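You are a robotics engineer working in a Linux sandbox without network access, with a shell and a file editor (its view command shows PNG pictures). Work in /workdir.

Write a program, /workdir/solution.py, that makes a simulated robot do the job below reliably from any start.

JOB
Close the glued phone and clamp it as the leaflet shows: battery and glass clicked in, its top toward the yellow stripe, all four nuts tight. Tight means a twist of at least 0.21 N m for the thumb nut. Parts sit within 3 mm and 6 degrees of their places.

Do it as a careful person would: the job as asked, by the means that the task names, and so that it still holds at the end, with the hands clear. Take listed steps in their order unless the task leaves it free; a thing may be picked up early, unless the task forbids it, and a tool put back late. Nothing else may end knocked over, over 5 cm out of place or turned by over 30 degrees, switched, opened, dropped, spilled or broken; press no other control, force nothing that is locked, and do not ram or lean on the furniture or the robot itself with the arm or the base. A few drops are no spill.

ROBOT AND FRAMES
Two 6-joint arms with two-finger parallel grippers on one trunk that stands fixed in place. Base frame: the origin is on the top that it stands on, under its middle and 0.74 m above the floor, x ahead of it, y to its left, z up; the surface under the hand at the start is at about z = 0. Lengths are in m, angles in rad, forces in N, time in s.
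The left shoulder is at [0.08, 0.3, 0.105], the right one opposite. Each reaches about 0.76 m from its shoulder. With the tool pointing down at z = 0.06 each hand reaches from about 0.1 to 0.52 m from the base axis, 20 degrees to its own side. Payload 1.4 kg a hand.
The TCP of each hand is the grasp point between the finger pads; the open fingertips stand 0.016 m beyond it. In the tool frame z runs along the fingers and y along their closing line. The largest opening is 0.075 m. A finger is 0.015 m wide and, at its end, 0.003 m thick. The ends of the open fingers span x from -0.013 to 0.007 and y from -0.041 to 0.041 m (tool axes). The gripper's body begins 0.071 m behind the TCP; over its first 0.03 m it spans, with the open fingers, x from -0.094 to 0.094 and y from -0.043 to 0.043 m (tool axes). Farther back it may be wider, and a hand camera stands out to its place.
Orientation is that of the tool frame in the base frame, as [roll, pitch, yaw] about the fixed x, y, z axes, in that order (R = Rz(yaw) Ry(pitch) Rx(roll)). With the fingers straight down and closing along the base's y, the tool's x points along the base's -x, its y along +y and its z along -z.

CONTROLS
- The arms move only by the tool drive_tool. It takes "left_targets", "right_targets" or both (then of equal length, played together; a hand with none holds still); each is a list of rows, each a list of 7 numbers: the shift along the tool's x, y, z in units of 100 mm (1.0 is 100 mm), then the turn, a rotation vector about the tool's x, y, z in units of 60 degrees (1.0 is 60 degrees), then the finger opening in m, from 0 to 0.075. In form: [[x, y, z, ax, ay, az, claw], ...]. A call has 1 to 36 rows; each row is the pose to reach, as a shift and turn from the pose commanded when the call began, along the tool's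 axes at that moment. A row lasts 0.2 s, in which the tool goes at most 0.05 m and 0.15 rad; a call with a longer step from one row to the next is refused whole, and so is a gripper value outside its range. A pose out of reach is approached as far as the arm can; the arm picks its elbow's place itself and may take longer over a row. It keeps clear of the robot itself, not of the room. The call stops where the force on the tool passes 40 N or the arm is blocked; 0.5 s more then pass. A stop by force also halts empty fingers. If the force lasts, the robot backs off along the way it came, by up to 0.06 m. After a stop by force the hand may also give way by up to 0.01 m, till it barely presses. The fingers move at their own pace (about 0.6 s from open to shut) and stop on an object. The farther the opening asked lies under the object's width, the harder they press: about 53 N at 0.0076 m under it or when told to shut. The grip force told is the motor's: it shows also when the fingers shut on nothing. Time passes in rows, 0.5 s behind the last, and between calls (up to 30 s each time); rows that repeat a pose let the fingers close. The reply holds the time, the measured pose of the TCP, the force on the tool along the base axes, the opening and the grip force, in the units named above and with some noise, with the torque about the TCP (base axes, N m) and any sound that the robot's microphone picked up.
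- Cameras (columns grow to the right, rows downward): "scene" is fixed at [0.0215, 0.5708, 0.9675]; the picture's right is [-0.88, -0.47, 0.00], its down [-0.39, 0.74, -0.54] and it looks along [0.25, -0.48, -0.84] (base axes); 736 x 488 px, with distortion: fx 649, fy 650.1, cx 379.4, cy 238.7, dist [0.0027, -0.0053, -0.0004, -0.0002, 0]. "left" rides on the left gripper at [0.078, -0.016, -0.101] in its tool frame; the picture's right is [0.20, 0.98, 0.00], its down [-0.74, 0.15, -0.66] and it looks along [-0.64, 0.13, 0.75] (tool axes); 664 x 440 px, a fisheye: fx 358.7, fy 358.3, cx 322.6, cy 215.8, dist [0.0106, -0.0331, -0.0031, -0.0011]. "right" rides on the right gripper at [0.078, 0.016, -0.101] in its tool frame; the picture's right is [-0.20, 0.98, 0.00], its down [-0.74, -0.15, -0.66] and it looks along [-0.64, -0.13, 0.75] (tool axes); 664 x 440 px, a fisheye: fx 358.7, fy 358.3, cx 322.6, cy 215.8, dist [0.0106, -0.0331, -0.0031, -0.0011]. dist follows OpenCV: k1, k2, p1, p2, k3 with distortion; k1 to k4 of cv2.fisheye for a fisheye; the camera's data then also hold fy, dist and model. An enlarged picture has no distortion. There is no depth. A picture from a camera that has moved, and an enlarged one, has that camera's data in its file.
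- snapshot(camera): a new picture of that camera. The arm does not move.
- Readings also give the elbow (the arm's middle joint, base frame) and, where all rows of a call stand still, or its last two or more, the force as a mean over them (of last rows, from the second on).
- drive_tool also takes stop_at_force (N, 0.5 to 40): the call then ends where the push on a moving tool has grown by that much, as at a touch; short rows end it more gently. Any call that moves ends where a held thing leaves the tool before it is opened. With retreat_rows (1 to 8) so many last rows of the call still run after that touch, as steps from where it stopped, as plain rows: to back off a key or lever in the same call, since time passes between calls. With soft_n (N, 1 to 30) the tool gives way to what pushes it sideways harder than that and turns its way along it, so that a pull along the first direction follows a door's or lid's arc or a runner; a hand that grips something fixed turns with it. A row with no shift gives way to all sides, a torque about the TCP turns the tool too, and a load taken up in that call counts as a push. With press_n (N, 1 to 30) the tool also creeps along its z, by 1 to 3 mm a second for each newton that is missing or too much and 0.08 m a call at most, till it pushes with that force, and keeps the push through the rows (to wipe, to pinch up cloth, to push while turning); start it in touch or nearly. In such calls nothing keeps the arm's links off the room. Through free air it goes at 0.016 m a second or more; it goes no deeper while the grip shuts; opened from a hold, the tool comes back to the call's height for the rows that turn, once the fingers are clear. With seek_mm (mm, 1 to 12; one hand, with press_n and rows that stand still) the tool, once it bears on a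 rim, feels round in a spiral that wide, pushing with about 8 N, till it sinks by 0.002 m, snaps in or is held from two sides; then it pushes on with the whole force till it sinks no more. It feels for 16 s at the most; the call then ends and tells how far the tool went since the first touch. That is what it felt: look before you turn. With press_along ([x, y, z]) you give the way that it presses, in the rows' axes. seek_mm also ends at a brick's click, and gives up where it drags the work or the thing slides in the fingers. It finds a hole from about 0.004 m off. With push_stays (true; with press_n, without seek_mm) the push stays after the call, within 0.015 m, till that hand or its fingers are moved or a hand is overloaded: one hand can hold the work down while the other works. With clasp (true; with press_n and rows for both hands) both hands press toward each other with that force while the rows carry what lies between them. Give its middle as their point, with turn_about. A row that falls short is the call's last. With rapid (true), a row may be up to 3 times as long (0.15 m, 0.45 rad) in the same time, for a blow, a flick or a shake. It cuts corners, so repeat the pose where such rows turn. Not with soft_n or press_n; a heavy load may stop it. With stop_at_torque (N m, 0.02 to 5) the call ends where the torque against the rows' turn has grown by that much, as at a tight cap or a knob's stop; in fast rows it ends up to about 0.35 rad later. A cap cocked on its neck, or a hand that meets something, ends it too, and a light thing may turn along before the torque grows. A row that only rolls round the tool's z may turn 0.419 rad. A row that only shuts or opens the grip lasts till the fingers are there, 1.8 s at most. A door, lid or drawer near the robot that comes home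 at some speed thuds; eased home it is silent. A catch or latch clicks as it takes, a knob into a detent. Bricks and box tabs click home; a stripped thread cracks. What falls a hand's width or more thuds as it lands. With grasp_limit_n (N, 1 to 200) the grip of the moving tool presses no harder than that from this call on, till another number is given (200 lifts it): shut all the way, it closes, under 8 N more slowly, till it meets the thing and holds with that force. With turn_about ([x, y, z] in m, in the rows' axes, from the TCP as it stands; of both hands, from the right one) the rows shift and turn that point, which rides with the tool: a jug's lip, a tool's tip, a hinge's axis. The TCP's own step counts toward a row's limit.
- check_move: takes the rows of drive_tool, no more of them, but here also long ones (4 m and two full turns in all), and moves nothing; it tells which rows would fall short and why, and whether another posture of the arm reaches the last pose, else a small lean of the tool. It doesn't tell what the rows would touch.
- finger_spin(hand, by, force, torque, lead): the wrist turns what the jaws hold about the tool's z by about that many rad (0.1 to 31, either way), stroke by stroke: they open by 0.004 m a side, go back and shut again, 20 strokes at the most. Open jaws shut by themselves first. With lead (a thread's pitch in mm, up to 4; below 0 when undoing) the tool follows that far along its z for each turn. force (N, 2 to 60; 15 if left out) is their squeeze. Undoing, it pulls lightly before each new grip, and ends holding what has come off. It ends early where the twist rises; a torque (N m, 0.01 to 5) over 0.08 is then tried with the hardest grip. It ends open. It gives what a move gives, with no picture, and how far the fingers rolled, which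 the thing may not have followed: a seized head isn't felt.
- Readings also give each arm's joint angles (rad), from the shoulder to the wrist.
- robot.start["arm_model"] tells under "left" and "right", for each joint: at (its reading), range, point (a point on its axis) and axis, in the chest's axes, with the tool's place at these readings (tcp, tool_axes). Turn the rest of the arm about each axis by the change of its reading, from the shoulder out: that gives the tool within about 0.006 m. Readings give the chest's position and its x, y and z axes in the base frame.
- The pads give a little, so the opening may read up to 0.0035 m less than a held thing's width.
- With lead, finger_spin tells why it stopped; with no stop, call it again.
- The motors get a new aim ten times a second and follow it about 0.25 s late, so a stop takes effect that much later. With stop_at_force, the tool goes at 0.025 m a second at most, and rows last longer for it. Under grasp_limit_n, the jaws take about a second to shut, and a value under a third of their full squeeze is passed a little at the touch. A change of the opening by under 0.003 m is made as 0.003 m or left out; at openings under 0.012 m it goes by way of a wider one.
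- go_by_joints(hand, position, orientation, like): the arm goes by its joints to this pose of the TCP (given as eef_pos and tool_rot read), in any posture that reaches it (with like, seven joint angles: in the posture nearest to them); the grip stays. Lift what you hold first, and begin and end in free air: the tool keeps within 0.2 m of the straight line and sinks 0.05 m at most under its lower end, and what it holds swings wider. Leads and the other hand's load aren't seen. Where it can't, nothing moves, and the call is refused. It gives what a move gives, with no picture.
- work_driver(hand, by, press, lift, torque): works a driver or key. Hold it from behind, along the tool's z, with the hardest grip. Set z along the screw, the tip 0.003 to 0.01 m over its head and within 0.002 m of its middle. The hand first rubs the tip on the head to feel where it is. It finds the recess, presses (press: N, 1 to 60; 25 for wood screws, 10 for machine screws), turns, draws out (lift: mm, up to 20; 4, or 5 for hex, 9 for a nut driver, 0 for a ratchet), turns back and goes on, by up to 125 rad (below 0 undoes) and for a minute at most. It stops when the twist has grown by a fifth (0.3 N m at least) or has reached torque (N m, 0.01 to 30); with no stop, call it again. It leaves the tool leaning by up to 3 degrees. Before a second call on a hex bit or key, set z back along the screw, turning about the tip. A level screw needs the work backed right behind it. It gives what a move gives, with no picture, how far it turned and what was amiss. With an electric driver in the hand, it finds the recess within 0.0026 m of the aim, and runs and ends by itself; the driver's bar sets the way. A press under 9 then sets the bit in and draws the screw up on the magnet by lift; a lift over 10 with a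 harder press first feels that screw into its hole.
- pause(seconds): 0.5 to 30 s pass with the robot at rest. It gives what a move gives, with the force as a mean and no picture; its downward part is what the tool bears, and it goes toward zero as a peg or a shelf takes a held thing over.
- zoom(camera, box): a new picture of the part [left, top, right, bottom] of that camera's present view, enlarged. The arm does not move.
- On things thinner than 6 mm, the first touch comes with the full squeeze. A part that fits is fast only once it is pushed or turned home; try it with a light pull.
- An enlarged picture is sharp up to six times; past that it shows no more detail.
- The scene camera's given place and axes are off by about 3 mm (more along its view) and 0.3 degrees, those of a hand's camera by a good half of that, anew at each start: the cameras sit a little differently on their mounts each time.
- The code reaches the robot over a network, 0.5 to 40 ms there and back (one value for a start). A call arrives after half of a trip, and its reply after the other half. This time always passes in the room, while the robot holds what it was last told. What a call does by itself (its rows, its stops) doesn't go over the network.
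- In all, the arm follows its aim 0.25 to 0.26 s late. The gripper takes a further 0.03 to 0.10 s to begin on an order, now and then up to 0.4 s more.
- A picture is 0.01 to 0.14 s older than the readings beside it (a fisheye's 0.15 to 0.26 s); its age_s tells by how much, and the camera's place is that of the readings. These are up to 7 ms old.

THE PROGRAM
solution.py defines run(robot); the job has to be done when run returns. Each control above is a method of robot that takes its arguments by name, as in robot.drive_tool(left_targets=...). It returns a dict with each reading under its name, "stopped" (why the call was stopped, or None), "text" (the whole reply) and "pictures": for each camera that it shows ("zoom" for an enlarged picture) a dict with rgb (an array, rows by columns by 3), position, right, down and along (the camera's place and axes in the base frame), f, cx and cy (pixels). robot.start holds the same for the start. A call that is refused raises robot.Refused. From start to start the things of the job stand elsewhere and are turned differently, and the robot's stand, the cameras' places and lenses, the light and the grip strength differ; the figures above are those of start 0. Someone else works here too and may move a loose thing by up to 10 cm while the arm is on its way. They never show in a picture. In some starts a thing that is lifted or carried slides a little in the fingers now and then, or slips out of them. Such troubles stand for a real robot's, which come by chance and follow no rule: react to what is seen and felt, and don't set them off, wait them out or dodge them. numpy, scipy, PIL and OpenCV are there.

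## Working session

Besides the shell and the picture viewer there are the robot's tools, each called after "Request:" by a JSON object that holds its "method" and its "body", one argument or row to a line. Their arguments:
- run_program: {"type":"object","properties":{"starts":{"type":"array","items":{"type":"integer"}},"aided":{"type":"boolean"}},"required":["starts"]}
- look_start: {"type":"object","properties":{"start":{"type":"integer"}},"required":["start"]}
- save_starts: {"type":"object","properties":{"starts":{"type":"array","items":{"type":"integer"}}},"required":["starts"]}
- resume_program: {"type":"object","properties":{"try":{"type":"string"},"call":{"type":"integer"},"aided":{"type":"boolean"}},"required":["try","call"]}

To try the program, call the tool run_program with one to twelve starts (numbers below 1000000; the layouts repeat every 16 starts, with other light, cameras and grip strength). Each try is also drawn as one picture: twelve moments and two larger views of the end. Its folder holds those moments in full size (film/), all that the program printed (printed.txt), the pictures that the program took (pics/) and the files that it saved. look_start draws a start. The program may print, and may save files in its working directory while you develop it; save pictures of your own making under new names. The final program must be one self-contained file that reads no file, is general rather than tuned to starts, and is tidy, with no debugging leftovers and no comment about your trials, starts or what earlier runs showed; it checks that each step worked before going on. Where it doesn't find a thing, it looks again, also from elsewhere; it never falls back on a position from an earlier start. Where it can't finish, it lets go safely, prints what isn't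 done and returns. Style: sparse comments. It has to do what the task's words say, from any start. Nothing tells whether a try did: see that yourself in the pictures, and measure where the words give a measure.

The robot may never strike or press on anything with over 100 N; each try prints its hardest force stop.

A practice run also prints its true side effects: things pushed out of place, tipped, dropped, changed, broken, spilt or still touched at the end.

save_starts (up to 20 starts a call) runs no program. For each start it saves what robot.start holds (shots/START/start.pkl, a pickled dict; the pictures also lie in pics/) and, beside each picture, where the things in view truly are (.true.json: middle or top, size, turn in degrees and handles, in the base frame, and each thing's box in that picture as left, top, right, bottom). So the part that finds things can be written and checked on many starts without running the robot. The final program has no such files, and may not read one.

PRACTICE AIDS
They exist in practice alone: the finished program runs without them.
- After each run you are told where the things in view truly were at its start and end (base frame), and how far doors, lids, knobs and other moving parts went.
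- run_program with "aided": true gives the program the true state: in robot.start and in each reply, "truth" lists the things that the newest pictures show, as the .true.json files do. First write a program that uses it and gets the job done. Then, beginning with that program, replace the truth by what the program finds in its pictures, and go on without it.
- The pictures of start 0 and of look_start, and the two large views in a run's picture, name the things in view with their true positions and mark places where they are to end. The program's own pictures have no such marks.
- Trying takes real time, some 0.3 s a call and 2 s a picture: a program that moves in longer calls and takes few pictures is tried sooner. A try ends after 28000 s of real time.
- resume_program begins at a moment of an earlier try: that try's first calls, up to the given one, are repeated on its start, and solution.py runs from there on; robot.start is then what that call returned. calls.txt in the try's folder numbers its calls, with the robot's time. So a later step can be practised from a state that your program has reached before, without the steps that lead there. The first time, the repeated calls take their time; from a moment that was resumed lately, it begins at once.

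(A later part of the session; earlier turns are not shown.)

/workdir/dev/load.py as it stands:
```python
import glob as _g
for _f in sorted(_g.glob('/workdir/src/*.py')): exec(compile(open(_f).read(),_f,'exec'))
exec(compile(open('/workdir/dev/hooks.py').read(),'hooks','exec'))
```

```bash
cd /workdir; ls; wc -l src/*.py dev/*.py; cat solution.py
```

```text
dev
pics
runs
shots
solution.py
src
src_v1
start0
   151 src/a_geom.py
   316 src/b_vision.py
   201 src/c_parts.py
   282 src/d_arm.py
   127 src/e_plan.py
    46 src/f_find.py
   158 src/g_bench.py
   118 src/gg_survey.py
   210 src/h_job.py
    56 dev/devlib.py
     1 dev/dry.py
    25 dev/exp.py
    19 dev/fake.py
   120 dev/hooks.py
    17 dev/layouts.py
     3 dev/load.py
    15 dev/plot.py
    90 dev/pshapes.py
    19 dev/r_glass.py
    27 dev/r_phone.py
    34 dev/refine.py
     5 dev/sheet.py
     4 dev/sheet2.py
    15 dev/t1.py
    24 dev/t10.py
    14 dev/t11.py
    48 dev/t12.py
    10 dev/t13.py
    13 dev/t14.py
    26 dev/t15.py
    37 dev/t16.py
    14 dev/t2.py
    23 dev/t3.py
     9 dev/t4.py
    44 dev/t5.py
     5 dev/t6.py
    24 dev/t7.py
    30 dev/t8.py
    17 dev/t9.py
    24 dev/vis.py
  2421 total
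exec(open('/workdir/dev/load.py').read())
def run(robot):
    install(); job=Survey(robot)
    try:
        job.find_leaflet(); log('leaflet',job.leaflet[:3,3]/MM)
        for arm in job.arms:
            job.park(arm); job.wire.pause()
            pics=[job.first[arm.name],job.wire.picture(arm.name)]; m=arm.mount
            log('fingers',job.find_fingers(arm,pics),unstep(inv(m)@arm.mount)/UNITS)
        terrain=job.terrain(); cloud=hand_cloud(0.075); views=[]
        for arm in job.arms:
            for az in np.arange(-105,106,15)*DEG:
                for r in (0.16,0.22,0.28,0.34,0.40):
                    for roll in np.arange(-90,91,45)*DEG:
                        for z in (0.17,0.15,0.13):
                            T=tool_down(ROOT[arm.name]*[1,1,0]+[r*np.cos(az),r*np.sin(az),z],az+roll); q=arm.joints(T)
                            if leeway(q)>2*DEG: break
                        else: continue
                        if terrain.clearance(T[None],cloud,25)[0]<0.02 or not terrain.elbow_room(arm,q[None])[0] or T[0,3]<0.1 or T[1,3]*np.sign(ROOT[arm.name][1])<-0.08: continue
                        C=T@arm.mount; near=np.linalg.norm(job.spots-C[:3,3],axis=1)<1.6*C[2,3]
                        for d in ((0.03,0,0),(-0.03,0,0),(0,0.03,0),(0,-0.03,0)): near[near]=job.in_view(arm,C,job.spots[near]+d)
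                        views.append((arm,T,near,az,r,roll,z))
        log(len(views),'views',len(job.spots),'spots',np.any([v[2] for v in views],0).sum())
        need=np.ones(len(job.spots)); chosen=[]
        while True:
            v=max(views,key=lambda v:need[v[2]].sum()); g=need[v[2]].sum()
            if g<6: break
            need[v[2]]=0; chosen.append(v); log(v[0].name,round(v[3]/DEG),v[4],round(v[5]/DEG),v[6],g)
        data=[]
        for v in sorted(chosen,key=lambda v:(v[0].name,v[3])):
            arm=v[0]; job.travel(arm,v[1]); p=job.wire.picture(arm.name)
            data.append(dict(call=DEV.calls,arm=arm.name,link=arm.link,mount=arm.mount,truth=DEV.truth,leaflet=job.leaflet,readings={k:v for k,v in job.wire.readings.items() if k not in('pictures','truth')}))
        for arm in job.arms: job.park(arm)
        job.wire.picture('scene'); data.append(dict(call=DEV.calls,arm='scene',truth=DEV.truth,leaflet=job.leaflet))
        pickle.dump(data,open('survey.pkl','wb'))
    except Exception: log(traceback.format_exc())
```

```bash
cd /workdir; cat src/a_geom.py src/b_vision.py
```

```text
import cv2
import numpy as np
from scipy.spatial import ConvexHull
from scipy.spatial.transform import Rotation

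MM = 0.001
DEG = np.pi / 180
UP = np.array([0.0, 0.0, 1.0])
UNITS = np.array([MM] * 3 + [DEG] * 3)


# ---------------------------------------------------------------- geometry

def pose(R=None, p=None):
    T = np.eye(4)
    if R is not None:
        T[:3, :3] = R
    if p is not None:
        T[:3, 3] = p
    return T


def shift(x, y, z):
    return pose(p=(x, y, z))


def turn(axis, a):
    i, j = ((1, 2), (2, 0), (0, 1))["xyz".index(axis)]
    T = np.eye(4)
    T[i, i] = T[j, j] = np.cos(a)
    T[j, i] = np.sin(a)
    T[i, j] = -T[j, i]
    return T


def flat(x, y, z, yaw):
    return shift(x, y, z) @ turn("z", yaw)


def inv(T):
    return pose(T[:3, :3].T, -T[:3, :3].T @ T[:3, 3])


def apply(T, pts):
    return np.asarray(pts, float) @ T[:3, :3].T + T[:3, 3]


def rotmat(v):
    return cv2.Rodrigues(np.array(v, float))[0]


def rotvec(R):
    return Rotation.from_matrix(R[:3, :3]).as_rotvec()


def step(v):
    return pose(rotmat(v[3:]), v[:3])


def unstep(T):
    return np.r_[T[:3, 3], rotvec(T)]


def wrap(a, period=2 * np.pi):
    return (a + period / 2) % period - period / 2


def unit(v):
    return v / (np.linalg.norm(v, axis=-1, keepdims=True) + 1e-12)


def norm(v):
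    return float(np.linalg.norm(v))


def yaw_of(T):
    return float(np.arctan2(T[1, 0] - T[0, 1], T[0, 0] + T[1, 1]))


def tilt_of(T):
    return float(np.arccos(np.clip(T[2, 2], -1, 1)))


def raised(T, dz):
    return shift(0, 0, dz) @ T


def blend(A, B, s):
    return pose(A[:3, :3] @ rotmat(s * rotvec(inv(A) @ B)), (1 - s) * A[:3, 3] + s * B[:3, 3])


# ---------------------------------------------------------------- arm kinematics

ROOT = {"left": np.array([0.06, 0.3, 0.1051]), "right": np.array([0.06, -0.3, 0.1051])}
SHOULDER, UPPER, FORE, FORE_BEND, WRIST = 0.02, 0.264, 0.2522, 0.2402, 0.0741
TOOL = shift(0.044, 0, 0.1662)
Q_LOW = np.array([-2.5, -1.53, 0.56, -1.535, -1.53, -2.059])
Q_HIGH = np.array([2.5, 2.05, 3.05, 1.535, 1.53, 2.059])


def links(side, q):
    """Frames at the six joints, then the tool."""
    a = shift(*ROOT[side]) @ turn("z", q[0])
    b = a @ shift(SHOULDER, 0, 0) @ turn("y", q[1])
    c = b @ shift(0, 0, UPPER) @ turn("y", q[2] - FORE_BEND)
    d = c @ shift(0, 0, FORE) @ turn("y", q[3] + FORE_BEND)
    e = d @ shift(0, 0, WRIST) @ turn("x", q[4])
    f = e @ turn("z", q[5])
    return a, b, c, d, e, f, f @ TOOL


def forward(side, q):
    return links(side, q)[-1]


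def inverse(side, T):
    """Joint angles of the elbow-up posture for one or many poses; NaN beyond the arm's length."""
    W = T @ inv(TOOL)
    x, y, z = np.moveaxis(W[..., :3, 3] - ROOT[side], -1, 0)
    az = np.arctan2(y, x)
    cos, sin = np.cos(az)[..., None], np.sin(az)[..., None]
    out, across = cos * W[..., 0, :3] + sin * W[..., 1, :3], cos * W[..., 1, :3] - sin * W[..., 0, :3]
    pitch = np.arctan2(out[..., 2], W[..., 2, 2]) % (2 * np.pi)
    side_lean = -np.arcsin(np.clip(across[..., 2], -1, 1))
    roll = np.arctan2(across[..., 0], across[..., 1])
    r = np.hypot(x, y) - SHOULDER - WRIST * np.sin(pitch)
    h = z - WRIST * np.cos(pitch)
    c = (r * r + h * h - UPPER ** 2 - FORE ** 2) / (2 * UPPER * FORE)
    bend = np.arccos(np.where(np.abs(c) < 0.995, c, np.nan))
    lift = np.arctan2(r, h) - np.arctan2(FORE * np.sin(bend), UPPER + FORE * c)
    elbow = bend + FORE_BEND
    return np.stack([az, lift, elbow, pitch - lift - elbow, side_lean, roll], -1)


def leeway(q):
    """Smallest distance of a joint from its limits, in rad."""
    return np.nan_to_num(np.minimum(q - Q_LOW, Q_HIGH - q).min(-1), nan=-1.0)


def jacobian(side, q, point):
    """Motion (shift, turn; base axes) per joint motion of a point given in the tool's frame."""
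    frames = links(side, q)
    tip = apply(frames[-1], point)
    axes = np.array([F[:3, k] for F, k in zip(frames, (2, 1, 1, 1, 0, 2))])
    arms = tip - np.array([F[:3, 3] for F in frames[:6]])
    return np.vstack([np.cross(axes, arms).T, axes.T])


def tool_down(p, yaw, tilt=0.0):
    """Tool pose at p: the camera looks toward yaw, the fingers lean that way by tilt."""
    return flat(*p, yaw) @ turn("y", np.pi - tilt)


# ---------------------------------------------------------------- pictures

class Picture:
    def __init__(self, data):
        self.rgb = data["rgb"]
        self.focal = np.array([data["f"], data.get("fy", data["f"])], float)
        self.centre = np.array([data["cx"], data["cy"]], float)
        self.fisheye = data.get("model") == "fisheye"
        self.dist = np.array(data.get("dist", np.zeros(5)), float)
        u, _, vt = np.linalg.svd(np.array([data["right"], data["down"], data["along"]]).T)
        self.pose = pose(u @ vt, data["position"])
        self.size = np.array(self.rgb.shape[1::-1])
        self.blurs = {}

    def warp(self, r):
        k = self.dist
        if not self.fisheye:
            return r * (1 + k[0] * r ** 2 + k[1] * r ** 4)
        t = np.arctan(r)
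        return t * (1 + t * t * (k[0] + t * t * (k[1] + t * t * (k[2] + t * t * k[3]))))

    def project(self, X):
        """Pixels of points given in the camera's frame."""
        X = np.asarray(X, float)
        xy = X[..., :2] / np.maximum(X[..., 2:], 0.3 * np.linalg.norm(X, axis=-1, keepdims=True))
        r = np.linalg.norm(xy, axis=-1, keepdims=True) + 1e-12
        return xy / r * self.warp(r) * self.focal + self.centre

    def rays(self, uv):
        xy = (np.asarray(uv, float) - self.centre) / self.focal
        d = np.linalg.norm(xy, axis=-1, keepdims=True) + 1e-12
        if self.fisheye or self.dist.any():
            table = np.tan(np.linspace(0, 1.25, 600))
            xy = xy / d * np.interp(d, self.warp(table), table)
        return unit(np.concatenate([xy, np.ones_like(d)], -1))

    def shows(self, X, margin=2.0):
        uv = self.project(X)
        ahead = X[..., 2] > 0.52 * np.linalg.norm(X, axis=-1)
        return ahead & (uv > margin).all(-1) & (uv < self.size - 1 - margin).all(-1)

    def blurred(self, sigma):
        if sigma not in self.blurs:
            self.blurs[sigma] = cv2.GaussianBlur(self.rgb.astype(np.float32), (0, 0), sigma)
        return self.blurs[sigma]


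# ---------------------------------------------------------------- shapes

# A cue weighs the change of log colour across an edge; it is positive toward the part.
BRIGHT = np.array([1, 1, 1]) / 3
WHITE = np.array([0.0, 0.2, 0.8])
GREEN = np.array([-0.7, 1.0, -0.3])
BLUE = np.array([-1.0, 0.0, 1.0])
YELLOW = np.array([0.5, 0.5, -1.0])
COPPER = np.array([1.0, -0.5, -0.5])
DARK = np.array([-1.0, 0.0, 0.0])
ANY = np.zeros(3)


def rect(x0, x1, y0, y1):
    return np.array([[x0, y0], [x1, y0], [x1, y1], [x0, y1]], float)


def ring(x, y, r, n=16):
    a = (np.arange(n) + 0.5) * 2 * np.pi / n
    return np.c_[x + r * np.cos(a), y + r * np.sin(a)]


def rounded(hx, hy, r, n=3):
    a = np.linspace(0, np.pi / 2, n + 1)
    return np.vstack([np.c_[sx * (hx - r) + r * np.cos(a + k * np.pi / 2), sy * (hy - r) + r * np.sin(a + k * np.pi / 2)]
                      for k, (sx, sy) in enumerate([(1, 1), (-1, 1), (-1, -1), (1, -1)])])


class Shape:
    """Edges to look for and convex solids that hide them; built in mm, kept in m."""

    def __init__(self, spacing=2.0, graze=0.08):
        self.spacing, self.graze = spacing, graze
        self.edges = np.zeros((0, 8, 3))
        self.rods = []
        self.solids, self.hulls = [], []
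        self.points = np.zeros((0, 3))

    def edge(self, a, b, n1, n2, outer, crease):
        """Edge a-b with face 1 on its left; a cue of None leaves that case out."""
        a, b = np.array(a, float), np.array(b, float)
        d, length = unit(b - a), norm(b - a)
        count = max(1, int(length / self.spacing + 0.37))
        rows = np.zeros((count, 8, 3))
        rows[:, 0] = (a + np.outer((np.arange(count) + 0.5) / count, b - a)) * MM
        cues = [np.full(3, np.nan) if c is None else c for c in (outer, crease)]
        rows[:, 1:] = [d, n1, n2, np.cross(n1, d), np.cross(d, n2), *cues]
        self.edges = np.concatenate([self.edges, rows])

    def solid(self, points):
        points = np.array(points, float) * MM
        planes = ConvexHull(points).equations
        self.solids.append(planes[np.unique(planes.round(6), axis=0, return_index=True)[1]])
        self.hulls.append(points)
        self.points = np.vstack([self.points, points])

    def block(self, poly, z0, z1):
        self.solid([[x, y, z] for x, y in poly for z in (z0, z1)])

    def rim(self, poly, z, outer, crease, up=1):
        for a, b in zip(poly, np.roll(poly, -1, 0)):
            side = unit(np.array([b[1] - a[1], a[0] - b[0], 0]))
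            self.edge([*a, z], [*b, z], *((UP, side) if up > 0 else (side, -UP)), outer, crease)

    def corners(self, poly, z0, z1, outer):
        sides = unit(np.c_[(np.roll(poly, -1, 0) - poly)[:, ::-1] * [1, -1], np.zeros(len(poly))])
        for i, p in enumerate(poly):
            self.edge([*p, z0], [*p, z1], sides[i - 1], sides[i], outer, None)

    def prism(self, poly, z0, z1, outer, crease=BRIGHT):
        self.block(poly, z0, z1)
        self.rim(poly, z1, outer, crease)
        self.rim(poly, z0, outer, None, up=-1)
        self.corners(poly, z0, z1, outer)

    def decal(self, poly, z, cue):
        for a, b in zip(poly, np.roll(poly, -1, 0)):
            self.edge([*a, z], [*b, z], UP, UP, None, cue)

    def hole(self, x, y, r, z, cue=-BRIGHT):
        self.decal(ring(x, y, r), z, cue)

    def rod(self, x, y, r, z0, z1, cue):
        count = max(1, int((z1 - z0) / self.spacing + 0.37))
        for z in z0 + (np.arange(count) + 0.5) / count * (z1 - z0):
            self.rods.append([x * MM, y * MM, z * MM, r * MM, *cue])

    def facing(self, eye):
        """Edge points turned to the eye: place, tangent, way into the part, cue."""
        P, D, n1, n2, f1, f2, outer, crease = self.edges.transpose(1, 0, 2)
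        view = unit(eye - P)
        one, two = (n1 * view).sum(1), (n2 * view).sum(1)
        cue = np.where(((one > 0) & (two > 0))[:, None], crease, outer)
        keep = (np.maximum(one, two) > self.graze) & ~np.isnan(cue[:, 0])
        keep &= (np.minimum(one, two) <= 0) | (np.minimum(one, two) > self.graze)
        found = [np.stack([P, D, np.where((one > 0)[:, None], f1, f2), cue], 1)[keep]]
        if self.rods:
            rods = np.array(self.rods)
            to = (eye - rods[:, :3]) * [1, 1, 0]
            c = np.minimum(rods[:, 3:4] / np.linalg.norm(to, axis=1, keepdims=True), 1)
            for sign in (1, -1):
                out = unit(to) * c + sign * np.cross(UP, unit(to)) * np.sqrt(1 - c * c)
                found.append(np.stack([rods[:, :3] + out * rods[:, 3:4], np.tile(UP, (len(rods), 1)), -out,
                                       rods[:, 4:]], 1)[c[:, 0] < 0.5])
        return np.concatenate(found)

    def hides(self, eye, P, grow):
        """Which of the points lie behind a solid."""
        hidden = np.zeros(len(P), bool)
        for planes in self.solids:
            room = grow - planes[:, 3] - planes[:, :3] @ eye
            rate = (P - eye) @ planes[:, :3].T
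            t = room / np.where(np.abs(rate) < 1e-12, 1e-12, rate)
            first = np.where(rate < -1e-12, t, 0).max(1)
            last = np.where(rate > -1e-12, t, 1).min(1)
            hidden |= first < np.minimum(last, 1)
        return hidden


# ---------------------------------------------------------------- fitting shapes to pictures

def loose(*sigma):
    """A spread from shifts in mm and turns in degrees."""
    return np.diag(UNITS * sigma)[:, np.array(sigma) > 0]


class Body:
    """A shape on its parent or the camera, free to leave its nominal pose by spread @ z with z about 1."""

    def __init__(self, shape, nominal, parent=None, spread=None, seen=True, margin=1.5 * MM):
        self.shape, self.nominal, self.parent, self.seen, self.margin = shape, nominal, parent, seen, margin
        self.spread = np.zeros((6, 0)) if spread is None else spread
        self.z = np.zeros(self.spread.shape[1])
        self.cov = np.eye(len(self.z))
        self.count = self.matched = 0

    @property
    def delta(self):
        return self.spread @ self.z

    @property
    def local(self):
        return self.nominal @ step(self.delta)

    @property
    def pose(self):
        return self.local if self.parent is None else self.parent.pose @ self.local

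    @property
    def chain(self):
        return [self] + ([] if self.parent is None else self.parent.chain)

    @property
    def support(self):
        return self.matched / max(self.count, 1)


class Edges:
    """The edge points of some bodies that a picture should show."""

    def __init__(self, picture, bodies):
        self.picture = picture
        poses = [b.pose for b in bodies]
        rows, owner = [np.zeros((0, 4, 3))], [np.zeros(0, int)]
        for i, (b, T) in enumerate(zip(bodies, poses)):
            if b.shape is not None and b.seen:
                e = b.shape.facing(inv(T)[:3, 3])
                e[:, :3] = e[:, :3] @ T[:3, :3].T
                e[:, 0] += T[:3, 3]
                rows.append(e[picture.shows(e[:, 0], 4)])
                owner.append(np.full(len(rows[-1]), i))
        rows, owner = np.concatenate(rows), np.concatenate(owner)
        roots = np.array([id(b.chain[-1]) for b in bodies])
        for b, T, root in zip(bodies, poses, roots):
            if b.shape is not None and b.shape.solids and len(rows):
                back, kin = inv(T), roots[owner] == root
                P, hidden = apply(back, rows[:, 0]), np.zeros(len(rows), bool)
                for group, grow in ((kin, -0.25 * MM), (~kin, b.margin)):
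                    if group.any():
                        hidden[group] = b.shape.hides(back[:3, 3], P[group], grow)
                rows, owner = rows[~hidden], owner[~hidden]
        X, eps = rows[:, 0], 1e-5
        uv = picture.project(X)
        slopes = np.stack([(picture.project(X + eps * a) - uv) / eps for a in np.eye(3)], -1)
        along = np.einsum("nij,nj->ni", slopes, rows[:, 1])
        normal = unit(along)[:, ::-1] * [1, -1]
        normal *= np.where((np.einsum("nij,nj->ni", slopes, rows[:, 2]) * normal).sum(1) < 0, -1, 1)[:, None]
        gain = np.einsum("ni,nij->nj", normal, slopes)
        self.X, self.uv, self.normal, self.gain, self.cue, self.owner = X, uv, normal, gain, rows[:, 3], owner
        self.weight = np.clip(np.linalg.norm(along, axis=1) / np.linalg.norm(gain, axis=1), 0.05, 1)
        self.pixel = max(1.0, float(np.sqrt(picture.focal[0] / 450)))

    def jacobian(self, bodies, columns):
        """Pixel shift along each normal per sigma of each freedom."""
        J = np.zeros((len(self.X), sum(len(c) for c in columns)))
        for b, cols in zip(bodies, columns):
            if len(cols):
                moved = np.array([any(a is b for a in other.chain) for other in bodies])[self.owner]
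                T = b.pose
                axes = T[:3, :3] @ rotmat(b.delta[3:]).T
                g = self.gain[moved]
                J[np.ix_(moved, cols)] = np.c_[g @ axes, np.cross(self.X[moved] - T[:3, 3], g) @ axes] @ b.spread
        return J

    def search(self, radius, keep=3):
        """The likeliest colour steps along each normal: offsets in pixels, and weights."""
        pace = float(max(0.7, 2.0 ** np.round(np.log2(radius / 14))))
        n = int(radius / pace) + 4
        t = np.arange(-n, n + 1) * pace
        side = self.normal[:, ::-1] * [1, -1]
        image, line = self.picture.blurred(max(0.7, 0.8 * pace)), 0
        for s in (-1.5, 0, 1.5):
            at = (self.uv + s * self.pixel * side)[:, None] + t[None, :, None] * self.normal[:, None]
            line = line + cv2.remap(image, at.astype(np.float32), None, cv2.INTER_LINEAR,
                                    borderMode=cv2.BORDER_REPLICATE) / 3
        slope = np.linalg.norm(line[:, 2:] - line[:, :-2], axis=2)[:, 1:-1]
        logs = np.log(line + 8)
        change = np.einsum("nlc,nc->nl", logs[:, 4:] - logs[:, :-4], self.cue.astype(np.float32))
        fits = np.where(self.cue.any(1)[:, None], np.clip(change / 0.12, 0, 1), 0.7)[:, 1:-1]
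        before, mid, after = slope[:, :-2], slope[:, 1:-1], slope[:, 2:]
        score = ((mid > before) & (mid >= after) & (mid > 3)) * fits * mid / (mid + 14)
        best = np.argsort(-score, axis=1)[:, :keep]
        fine = 0.5 * (before - after) / np.minimum(before - 2 * mid + after, -1e-3)
        offsets = t[3:-3][best] + pace * np.clip(np.take_along_axis(fine, best, 1), -0.5, 0.5)
        return offsets, np.take_along_axis(score, best, 1)


def fit(pictures, bodies, reach=(8, 3, 1.2)):
    """Moves the bodies onto the edges in pictures from one camera place; reach (mm) narrows pass by pass."""
    sizes = np.cumsum([0] + [len(b.z) for b in bodies])
    columns = [np.arange(a, b) for a, b in zip(sizes, sizes[1:])]
    z, H, seen = np.concatenate([b.z for b in bodies]), np.eye(sizes[-1]), []
    for far in reach:
        seen = [e for e in (Edges(p, bodies) for p in pictures) if len(e.X)]
        if not seen:
            break
        J, offsets, scores, wide, fine = [], [], [], [], []
        for e in seen:
            J.append(e.jacobian(bodies, columns))
            radius = max(far * MM * float(np.median(np.linalg.norm(e.gain, axis=1))), 3 * e.pixel)
            e.offsets, e.scores = e.search(radius)
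            offsets.append(e.offsets)
            scores.append(e.scores)
            fine.append(np.full(len(e.X), 0.6 * e.pixel))
            wide.append(np.clip(1.5 * np.linalg.norm(J[-1], axis=1), fine[-1], radius / 2))
        J, offsets, scores, wide, fine = map(np.concatenate, (J, offsets, scores, wide, fine))
        weight = np.concatenate([e.weight for e in seen])
        dz = np.zeros(len(z))
        for narrow in (1, 1, 0.7, 0.7, 0.5, 0.5, 0.35, 0.35, 0.25, 0.25):
            spread = np.maximum(wide * narrow, fine)
            miss = offsets - (J @ dz)[:, None]
            belief = scores * np.exp(-0.5 * (miss / spread[:, None]) ** 2)
            total = belief.sum(1) + 1e-9
            w = weight * total / (total + 0.15) / (2.5 * spread) ** 2
            H = np.eye(len(z)) + J.T @ (J * w[:, None])
            dz = np.linalg.solve(H, J.T @ (w * (belief * offsets).sum(1) / total) - z)
        z = z + dz
        for b, cols in zip(bodies, columns):
            b.z = z[cols]
    cov = np.linalg.inv(H)
    if seen:
        hit = ((np.abs(offsets - (J @ dz)[:, None]) < 2.2 * fine[:, None]) & (scores > 0.15)).any(1)
        owner = np.concatenate([e.owner for e in seen])
    for i, (b, cols) in enumerate(zip(bodies, columns)):
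        b.cov = cov[np.ix_(cols, cols)]
        b.count = float(weight[owner == i].sum()) if seen else 0
        b.matched = float(weight[hit & (owner == i)].sum()) if seen else 0
```

```bash
cd /workdir; cat src/c_parts.py src/f_find.py src/gg_survey.py
```

```text
# ---------------------------------------------------------------- the parts (mm; z = 0 at the foot)

X_AXIS, Y_AXIS = np.eye(3)[:2]
STUDS = [(-42, -55), (42, 55), (42, -55), (-42, 55)]
PLATE, STUD_TOP = 15, 60


def mirrored(shape, sign, a, b, n1, n2, outer, crease):
    m = np.array([1, sign, 1])
    a, b = (a, b)[::sign]
    shape.edge(m * a, m * b, m * unit(np.array(n1, float)), m * unit(np.array(n2, float)), outer, crease)


def base_shape():
    s = Shape(3.0, graze=0.4)
    s.prism(rect(-95, 95, -70, 70), 0.5, 14.5, DARK, None)
    s.decal(rect(-90.1, -82, -60, 60), 15.1, YELLOW)
    s.spacing = 1.5
    for x, y in STUDS:
        s.block(ring(x, y, 2.5, 8), PLATE, STUD_TOP)
        s.rod(x, y, 3, 46, 59, ANY)
        s.rod(x, y, 2.7, 20, 43, ANY)
        s.decal(ring(x, y, 2.2, 10), 60.3, ANY)
        s.decal(ring(np.sign(x) * 42.7, np.sign(y) * 18, 1.4, 8), 22.3, BRIGHT)
    return s


def cradle_shape():
    s = Shape(1.5)
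    floor, knee, top = 7.5, 19.5, 22.5
    s.block(rect(-22, 22, -36, 36), 0, floor)
    s.rim(rect(-22, 22, -36, 36), 0, GREEN, None, up=-1)
    s.corners(rect(-22, 22, -36, 36), 0, floor, GREEN)
    s.solid([[x, y, z] for y in (-36, 36) for x, z in [(14, floor), (22, floor), (22, top), (17, top), (14, knee)]])
    back, side = unit(np.array([-1.0, 0, 1])), (0, -1, 1)
    s.edge([-22, 36, floor], [-22, -36, floor], UP, -X_AXIS, GREEN, BRIGHT)
    s.edge([22, -36, top], [22, 36, top], UP, X_AXIS, GREEN, BRIGHT)
    s.edge([17, 36, top], [17, -36, top], UP, back, GREEN, BRIGHT)
    s.edge([14, 29.7, knee], [14, -29.7, knee], back, -X_AXIS, GREEN, BRIGHT)
    for g in (1, -1):
        s.solid([[x, g * y, z] for x in (-8, 14)
                 for y, z in [(29.7, floor), (36, floor), (36, top), (32.7, top), (29.7, knee)]])
        mirrored(s, g, [-8, 36, floor], [-22, 36, floor], UP, Y_AXIS, GREEN, BRIGHT)
        mirrored(s, g, [14, 36, top], [-8, 36, top], UP, Y_AXIS, GREEN, BRIGHT)
        mirrored(s, g, [22, 36, top], [17, 36, top], UP, Y_AXIS, GREEN, BRIGHT)
        mirrored(s, g, [-8, 36, top], [-8, 32.7, top], UP, -X_AXIS, GREEN, BRIGHT)
        mirrored(s, g, [-8, 32.7, top], [14, 32.7, top], UP, side, None, BRIGHT)
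        mirrored(s, g, [-8, 29.7, knee], [14, 29.7, knee], side, -Y_AXIS, None, BRIGHT)
        mirrored(s, g, [-8, 36, floor], [-8, 36, top], Y_AXIS, -X_AXIS, GREEN, None)
        mirrored(s, g, [22, 36, floor], [22, 36, top], X_AXIS, Y_AXIS, GREEN, None)
        s.hole(-8, g * 18, 3.7, floor, -GREEN / 2 - BRIGHT)
    return s


def phone_shape():
    s = Shape(2.0)
    outline = rounded(64, 29, 8)
    s.block(outline, 0, 1.3)
    for g in (1, -1):
        s.block(rect(-58, 58, *sorted([g * 27.6, g * 29])), 0, 7)
        s.block(rect(*sorted([g * 62.6, g * 64]), -23, 23), 0, 7)
    s.rim(outline, 0.2, COPPER, None, up=-1)
    for inset, cue in ((0.36, -BRIGHT), (1.08, BRIGHT)):
        s.decal(rounded(64 - inset, 29 - inset, 8 - inset), 7.1, cue)
    s.spacing = 1.0
    for inlay, cue in ((rect(-59, -41.1, -24, 24), GREEN), (rect(45.45, 58.45, -23, 23), DARK)):
        s.block(inlay, 1.3, 4.45)
        s.rim(inlay, 4.45, cue, None)
        s.rim(inlay, 1.4, cue, None, up=-1)
    for chip in (rect(-55.4, -46.5, 9.5, 18.5), rect(-55.9, -44.05, -20, -0.1)):
        s.decal(chip, 5.03, -GREEN)
    return s


def battery_shape():
    s = Shape(2.0)
    s.prism(rect(-39, 39, -17, 17), 0, 4, WHITE, None)
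    return s


def glass_shape():
    s = Shape(2.0)
    s.prism(rounded(64, 29, 7.7), 1.5, 4, WHITE, None)
    s.decal(rect(-48, 52, -26, 26), 4, -WHITE)
    s.edge([-26, -24, 4], [-26, 24, 4], UP, UP, None, YELLOW)
    s.decal(rect(-57.6, -54.6, -9, 9), 4, -BRIGHT)
    return s


def pad_shape():
    s = Shape(2.0)
    outline = rounded(63.5, 28.5, 8)
    s.block(outline, 0, 10)
    s.rim(outline, 10, (BLUE + WHITE) / 2, BRIGHT)
    s.rim(outline, 0, COPPER, None, up=-1)
    for a, b in zip(outline, np.roll(outline, -1, 0)):
        n = unit(np.array([b[1] - a[1], a[0] - b[0], 0]))
        s.edge([*a, 4.2], [*b, 4.2], n, n, None, -COPPER)
    s.prism(rect(-17.5, 17.5, -8.8, 8.8), 10, 25.5, -BRIGHT, None)
    return s


def sleeve_shape():
    s = Shape(1.0)
    s.block(ring(0, 0, 10), 0, 28)
    s.rim(ring(0, 0, 10.03, 40), 28, ANY, ANY)
    s.rim(ring(0, 0, 10.03, 40), 0, ANY, None, up=-1)
    s.rod(0, 0, 10, 1, 27, ANY)
    s.hole(0, 0, 3.6, 28)
    return s


def bar_shape():
    s = Shape(1.5)
    s.prism(rect(-10, 10, -67, 67), 0, 10, BLUE)
    for y in (-55, 55):
        s.hole(0, y, 3.8, 10, -BLUE / 2 - BRIGHT)
    return s


def nut_shape():
    s = Shape(1.0)
    s.prism(ring(0, 0, 14.1, 12), 5, 15, YELLOW, ANY)
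    s.hole(0, 0, 3.4, 15)
    s.block(ring(0, 0, 8), 0, 5)
    s.rim(ring(0, 0, 8), 0, YELLOW, None, up=-1)
    return s


def finger_shape(g):
    """The finger on the +y (g = 1) or -y side, its pad at y = 0."""
    s = Shape(1.5, graze=0.02)
    mirrored(s, g, [-7.15, -0.2, 13], [-44.1, 1.72, -29], -Y_AXIS, (-1, 0, 0.8), -BRIGHT, None)
    mirrored(s, g, [4, -0.2, 15], [-4, -0.2, 15], -Y_AXIS, UP, -BRIGHT, None)
    mirrored(s, g, [6.84, 3.7, 10], [7.19, 8.48, -16], (0, 1, 0.2), X_AXIS, -BRIGHT, None)
    mirrored(s, g, [7.28, 12.04, -23], [7.13, 21.39, -45], (0, 1, 0.5), X_AXIS, -BRIGHT, None)
    for sections in ([(15, -5.4, 0, 2.8), (-19, -35, 1.2, 9.5)], [(-19, -35, 1.2, 9.5), (-46, -59, 2.4, 22)],
                     [(-46, -59, 2.4, 22), (-62, -92, 2.8, 24)]):
        s.solid([[x, g * y, z] for z, back, inner, outer in sections for x in (back, 7.2) for y in (inner, outer)])
    return s


def palm_shape():
    s = Shape()
    s.block(rect(-94, 16, -50, 50), -100, -56)
    return s


def leaflet_shape():
    """Origin at the middle of its foot, x toward the wall that it leans to."""
    s, lean = Shape(8.0), 30 * DEG
    s.decal(rect(-210, 210, 0, 301), 0, WHITE)
    for dark in ([[-194, 206], [-123, 188], [-105, 228], [-169, 244]], [[-77, 33], [7, 10], [28, 57], [-47, 75]],
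                 rect(81, 174, 11, 80)):
        s.decal(np.array(dark, float), 0, -BRIGHT)
    axes = np.array([[0, -1, 0], [np.sin(lean), 0, np.cos(lean)], [-np.cos(lean), 0, np.sin(lean)]])
    s.edges[:, :6] = s.edges[:, :6] @ axes
    s.edges[:, 0, 2] += 2 * MM
    return s


FINGERS = {g: finger_shape(g) for g in (1, -1)}
PALM = palm_shape()
LEAFLET = leaflet_shape()
TIP = 16 * MM


class Kind:
    """A sort of part; lengths are given in mm.

    mark:  a patch that stands out from its surround: cue, x, z, length, width, gap to the surround, least contrast
    proof: the share of its edges that a picture has to show
    turns: how many turns about z leave it alike
    grips: x, y, height of the fingertips, yaw, width, cost
    give:  how far the fingertips may be off that height
    rest:  the height at which it is laid out"""

    def __init__(self, name, shape, mark, proof, turns=1, grips=(), give=1.2, rest=0):
        self.name, self.shape, self.mark, self.proof = name, shape, mark, proof
        self.turns, self.grips, self.give, self.rest = turns, grips, give, rest * MM
        self.height = shape.points[:, 2].max()
        self.radius = np.linalg.norm(shape.points[:, :2], axis=1).max()
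        self.outline = len(shape.facing(np.array([0.1, 0.1, 0.3])))
        self.alike = np.array([turn("z", 2 * np.pi * k / turns) for k in range(turns)])


BASE = Kind("base", base_shape(), (YELLOW, -86, 15, 6, 110, 3, 0.25), 0.6)
CRADLE = Kind("cradle", cradle_shape(), (GREEN, 0, 12, 44, 70, 10, 0.15), 0.6, 1,
              [(18, 0, 10.5, yaw, 8, 0) for yaw in (90, -90)])
PHONE = Kind("phone", phone_shape(), (COPPER, 2, 2, 84, 54, 6, 0.1), 0.66, 1,
             [(0, 0, z, yaw, 58, cost) for yaw in (0, 180) for z, cost in ((-1, 0), (2, 1))], rest=12)
BATTERY = Kind("battery", battery_shape(), (WHITE, 0, 4, 74, 32, 4, 0.08), 0.85, 2, [(0, 0, 0.8, 0, 34, 0)], 0.6, rest=12)
GLASS = Kind("glass", glass_shape(), (YELLOW, -37, 4, 20, 46, 3, 0.25), 0.82, 1,
             [(0, 0, 0.8, yaw, 58, 0) for yaw in (0, 180)], 0.6, rest=12)
PAD = Kind("pad", pad_shape(), (-BRIGHT, 0, 20, 34, 18, 7, 0.25), 0.66, 2, [(0, 0, 13, 0, 17.6, 0), (0, 0, 13, 90, 35, 0.5)])
SLEEVE = Kind("sleeve", sleeve_shape(), (-BRIGHT, 0, 28, 5, 5, 2, 0.08), 0.72, 24, [(0, 0, 15, 0, 20, 0)], 1.6)
BAR = Kind("bar", bar_shape(), (BLUE, 0, 8, 18, 128, 6, 0.25), 0.8, 2, [(0, y, 2.5, 90, 20, abs(y) / 20) for y in (0, -20, 20)])
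NUT = Kind("nut", nut_shape(), (YELLOW, 0, 13, 22, 22, 8, 0.2), 0.7, 12, [(0, 0, 4, 0, 27.3, 0)])
KINDS = [BASE, PHONE, GLASS, CRADLE, BAR, PAD, BATTERY, NUT, SLEEVE]


# ---------------------------------------------------------------- first guesses from colours

CELL = 2 * MM
STRIP = 4 * MM


def top_view(picture, camera, low, high, z):
    """Log colours of the plane at height z between two corners; rows run along y."""
    x, y = np.meshgrid(np.arange(low[0], high[0], CELL, np.float32), np.arange(low[1], high[1], CELL, np.float32))
    uv = picture.project(apply(inv(camera), np.stack([x, y, np.full_like(x, z)], -1))).astype(np.float32)
    image = picture.blurred(max(0.7, 0.4 * CELL * picture.focal[0] / camera[2, 3]))
    return np.log(cv2.remap(image, uv, None, cv2.INTER_LINEAR, borderMode=cv2.BORDER_REPLICATE) + 8)


def contrast(plane, length, width, gap):
    """How far the mean in a box tops the highest of the means in four strips round it."""
    def mean(a, b):
        return cv2.blur(plane, tuple(2 * int(v / CELL / 2) + 1 for v in (a, b)))

    ends, sides = mean(STRIP, width), mean(length, STRIP)
    far = [int(round((v / 2 + gap + STRIP / 2) / CELL)) for v in (length, width)]
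    around = [np.roll(strip, g * n, axis) for strip, n, axis in ((ends, far[0], 1), (sides, far[1], 0)) for g in (1, -1)]
    return mean(length, width) - np.max(around, 0)


def marks(colours, kind):
    """Cells and turns at which a kind's mark stands out, the clearest first."""
    cue, _, _, length, width, gap, least = kind.mark
    plane = colours @ cue.astype(np.float32)
    size, found = np.array(plane.shape[::-1]), []
    for degrees in range(0, 180, 10) if length != width else [0]:
        M = cv2.getRotationMatrix2D((0, 0), degrees, 1)
        corners = rect(0, size[0], 0, size[1]) @ M[:, :2].T
        M[:, 2] = -corners.min(0)
        turned = cv2.warpAffine(plane, M, tuple(int(v) for v in np.ptp(corners, axis=0)), borderMode=cv2.BORDER_REPLICATE)
        score = contrast(turned, length * MM, width * MM, gap * MM)
        peaks = (score > least) & (score == cv2.dilate(score, np.ones((9, 9))))
        cells = (np.argwhere(peaks)[:, ::-1] - M[:, 2]) @ M[:, :2]
        found += [(s, cell, degrees * DEG) for s, cell in zip(score[peaks], cells) if (cell > 2).all() and (cell < size - 3).all()]
    best = []
    for _, cell, yaw in sorted(found, key=lambda f: -f[0]):
        if all(norm(cell - other) * CELL > max(length, width, 30) * MM / 2 for other, _ in best):
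            best.append((cell, yaw))
    return best


# ---------------------------------------------------------------- finding things

ANYWHERE = np.array([1000, 1000, 0, 0, 0, 300])
HALF_TABLE = 0.65


class Survey(Bench):
    def __init__(self, robot):
        super().__init__(robot)
        self.leaflet = self.spots = self.probe = None

    def find_leaflet(self):
        """The leaflet stands at the middle of the table's far side; a wall runs along the table's left edge."""
        for eye in [self.scene, self.scene, *self.arms]:
            picture, fits = self.wire.picture(eye.name), []
            for x in np.arange(0.42, 0.72, 0.03):
                for y in np.arange(-0.33, 0.34, 0.03):
                    fits.append(Body(LEAFLET, inv(eye.camera()) @ shift(x, y, 0), spread=loose(15, 15, 2, 0.3, 0.3, 1)))
                    fit([picture], fits[-1:], (24, 12, 5))
            best = max(fits, key=lambda b: b.matched)
            if best.support > 0.62:
                self.leaflet = shift(*(eye.camera() @ best.pose)[:2, 3], 0)
                break
            for arm in self.arms:
                self.park(arm)
        else:
            raise Trouble("can't find the leaflet")
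        slabs = [(rect(x - 10, 250, -220, 220), (x + 4) * 1.75) for x in range(0, 150, 4)]
        slabs += [(rect(-900, 400, HALF_TABLE / MM - 10, 1200), 300), (rect(190, 500, -1200, 1200), 300)]
        self.fixtures += [apply(self.leaflet, MM * np.c_[outline, np.full(4, z)]) for outline, z in slabs]
        grid = np.array([(x, y, 0) for x in np.arange(0.06, 0.68, 0.02) for y in np.arange(-0.9, 0.9, 0.02)])
        self.spots = grid[self.on_table(grid, 0.03)]

    def on_table(self, points, margin=0.0):
        x, y, _ = apply(inv(self.leaflet), points).T
        behind = (x > -margin) & (np.abs(y) < 0.21 + margin)
        return (np.abs(y) < HALF_TABLE - margin) & (x < 0.2 - margin) & (np.asarray(points).T[0] > margin) & ~behind

    def in_view(self, eye, camera, points):
        X = apply(inv(camera), points)
        shown = self.first[eye.name].shows(X, 8)
        for body in eye.hand() if eye is not self.scene else ():
            back = inv(body.pose)
            shown[shown] = ~body.shape.hides(back[:3, 3], apply(back, X[shown]), 1 * MM)
        return shown

    def guesses(self, eye, picture, kinds):
        """Where the marks of these kinds stand out: the kind, a ray from the camera, and the turn."""
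        camera = eye.camera()
        spots = self.spots[self.in_view(eye, camera, self.spots)]
        if eye is not self.scene:
            spots = spots[np.linalg.norm(spots - camera[:3, 3], axis=1) < 2 * camera[2, 3]]
        if not len(spots):
            return
        low = spots.min(0) - 0.06
        colours = top_view(picture, camera, low, spots.max(0) + 0.06, 15 * MM)
        for kind in kinds:
            found = marks(colours, kind)
            points = np.array([[*(low[:2] + cell * CELL), 15 * MM] for cell, _ in found]).reshape(-1, 3)
            usable = self.in_view(eye, camera, points) & self.on_table(points)
            for k in np.flatnonzero(usable)[:24 if kind is SLEEVE else 6]:
                yield kind, points[k] - camera[:3, 3], found[k][1]

    def taken(self, kind, T):
        """Whether a known thing already accounts for what is seen there."""
        for part in self.lying():
            if part.kind is kind and norm((part.pose - T)[:2, 3]) < max(28 * MM, 0.6 * kind.radius):
                return True
            if part.kind is not BASE and part.kind.radius > kind.radius:
                if (np.abs(apply(inv(part.pose), T[:3, 3])[:2]) < 0.8 * part.kind.shape.points.max(0)[:2]).all():
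                    return kind is not BAR
        return any(s.part and s.kind is kind and norm((self.base.pose @ s.seat - T)[:2, 3]) < 28 * MM for s in self.slots)

    def confirm(self, eye, picture, kind, ray, yaw, height, sigma):
        """Fits a kind at a guess, as lying at this height, and looks closer; returns the new part or None."""
        place = eye.camera()[:3, 3]
        place = place + ray * (height + kind.mark[2] * MM - place[2]) / ray[2]
        turns = {1: (0, 180), 12: (0, 10, 20)}.get(kind.turns, (0,))
        poses = [flat(*place[:2], height, yaw + a * DEG) @ shift(-kind.mark[1] * MM, 0, 0) for a in turns]
        if any(self.taken(kind, T) for T in poses):
            return None
        part = self.probe = self.probe or Part(self.belief, kind, poses[0], sigma)
        part.kind = kind

        def attempt(T):
            part.put(T, np.maximum(sigma, ANYWHERE))
            self.belief.pin(eye, part, 6)
            return self.match(eye, [picture], part, tries=3)

        bodies, gain = attempt(max(poses, key=lambda T: attempt(T)[0][part].matched) if len(poses) > 1 else poses[0])
        if bodies[part].support < kind.proof - 0.08 or bodies[part].matched < 0.3 * kind.outline:
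            return None
        kept = self.belief.P.copy(), [(thing, thing.x) for thing in (self.scene, *self.arms)], [(p, p.pose) for p in self.parts]
        self.trust(eye, part, bodies, gain)
        if self.look(eye, part, patient=False) and not self.taken(kind, part.pose):
            self.parts.append(part)
            self.probe = None
            return part
        self.belief.P = kept[0]
        for thing, x in kept[1]:
            thing.x = x
        for other, T in kept[2]:
            other.pose = T
        return None

    def spot(self, eye, kinds, disturbed=False):
        """Adds the new parts of these kinds that a picture shows."""
        picture = self.wire.picture(eye.name)
        camera = eye.camera()
        for kind, ray, yaw in list(self.guesses(eye, picture, kinds)):
            change = eye.camera() @ inv(camera)
            rests = [] if kind is PAD or disturbed else [(kind.rest, ON_TABLE)]
            rests += [(5 * MM, ANYHOW)] if kind is PAD or disturbed else []
            for height, sigma in rests:
                if self.confirm(eye, picture, kind, change[:3, :3] @ ray, yaw + yaw_of(change), height, sigma):
                    break
```

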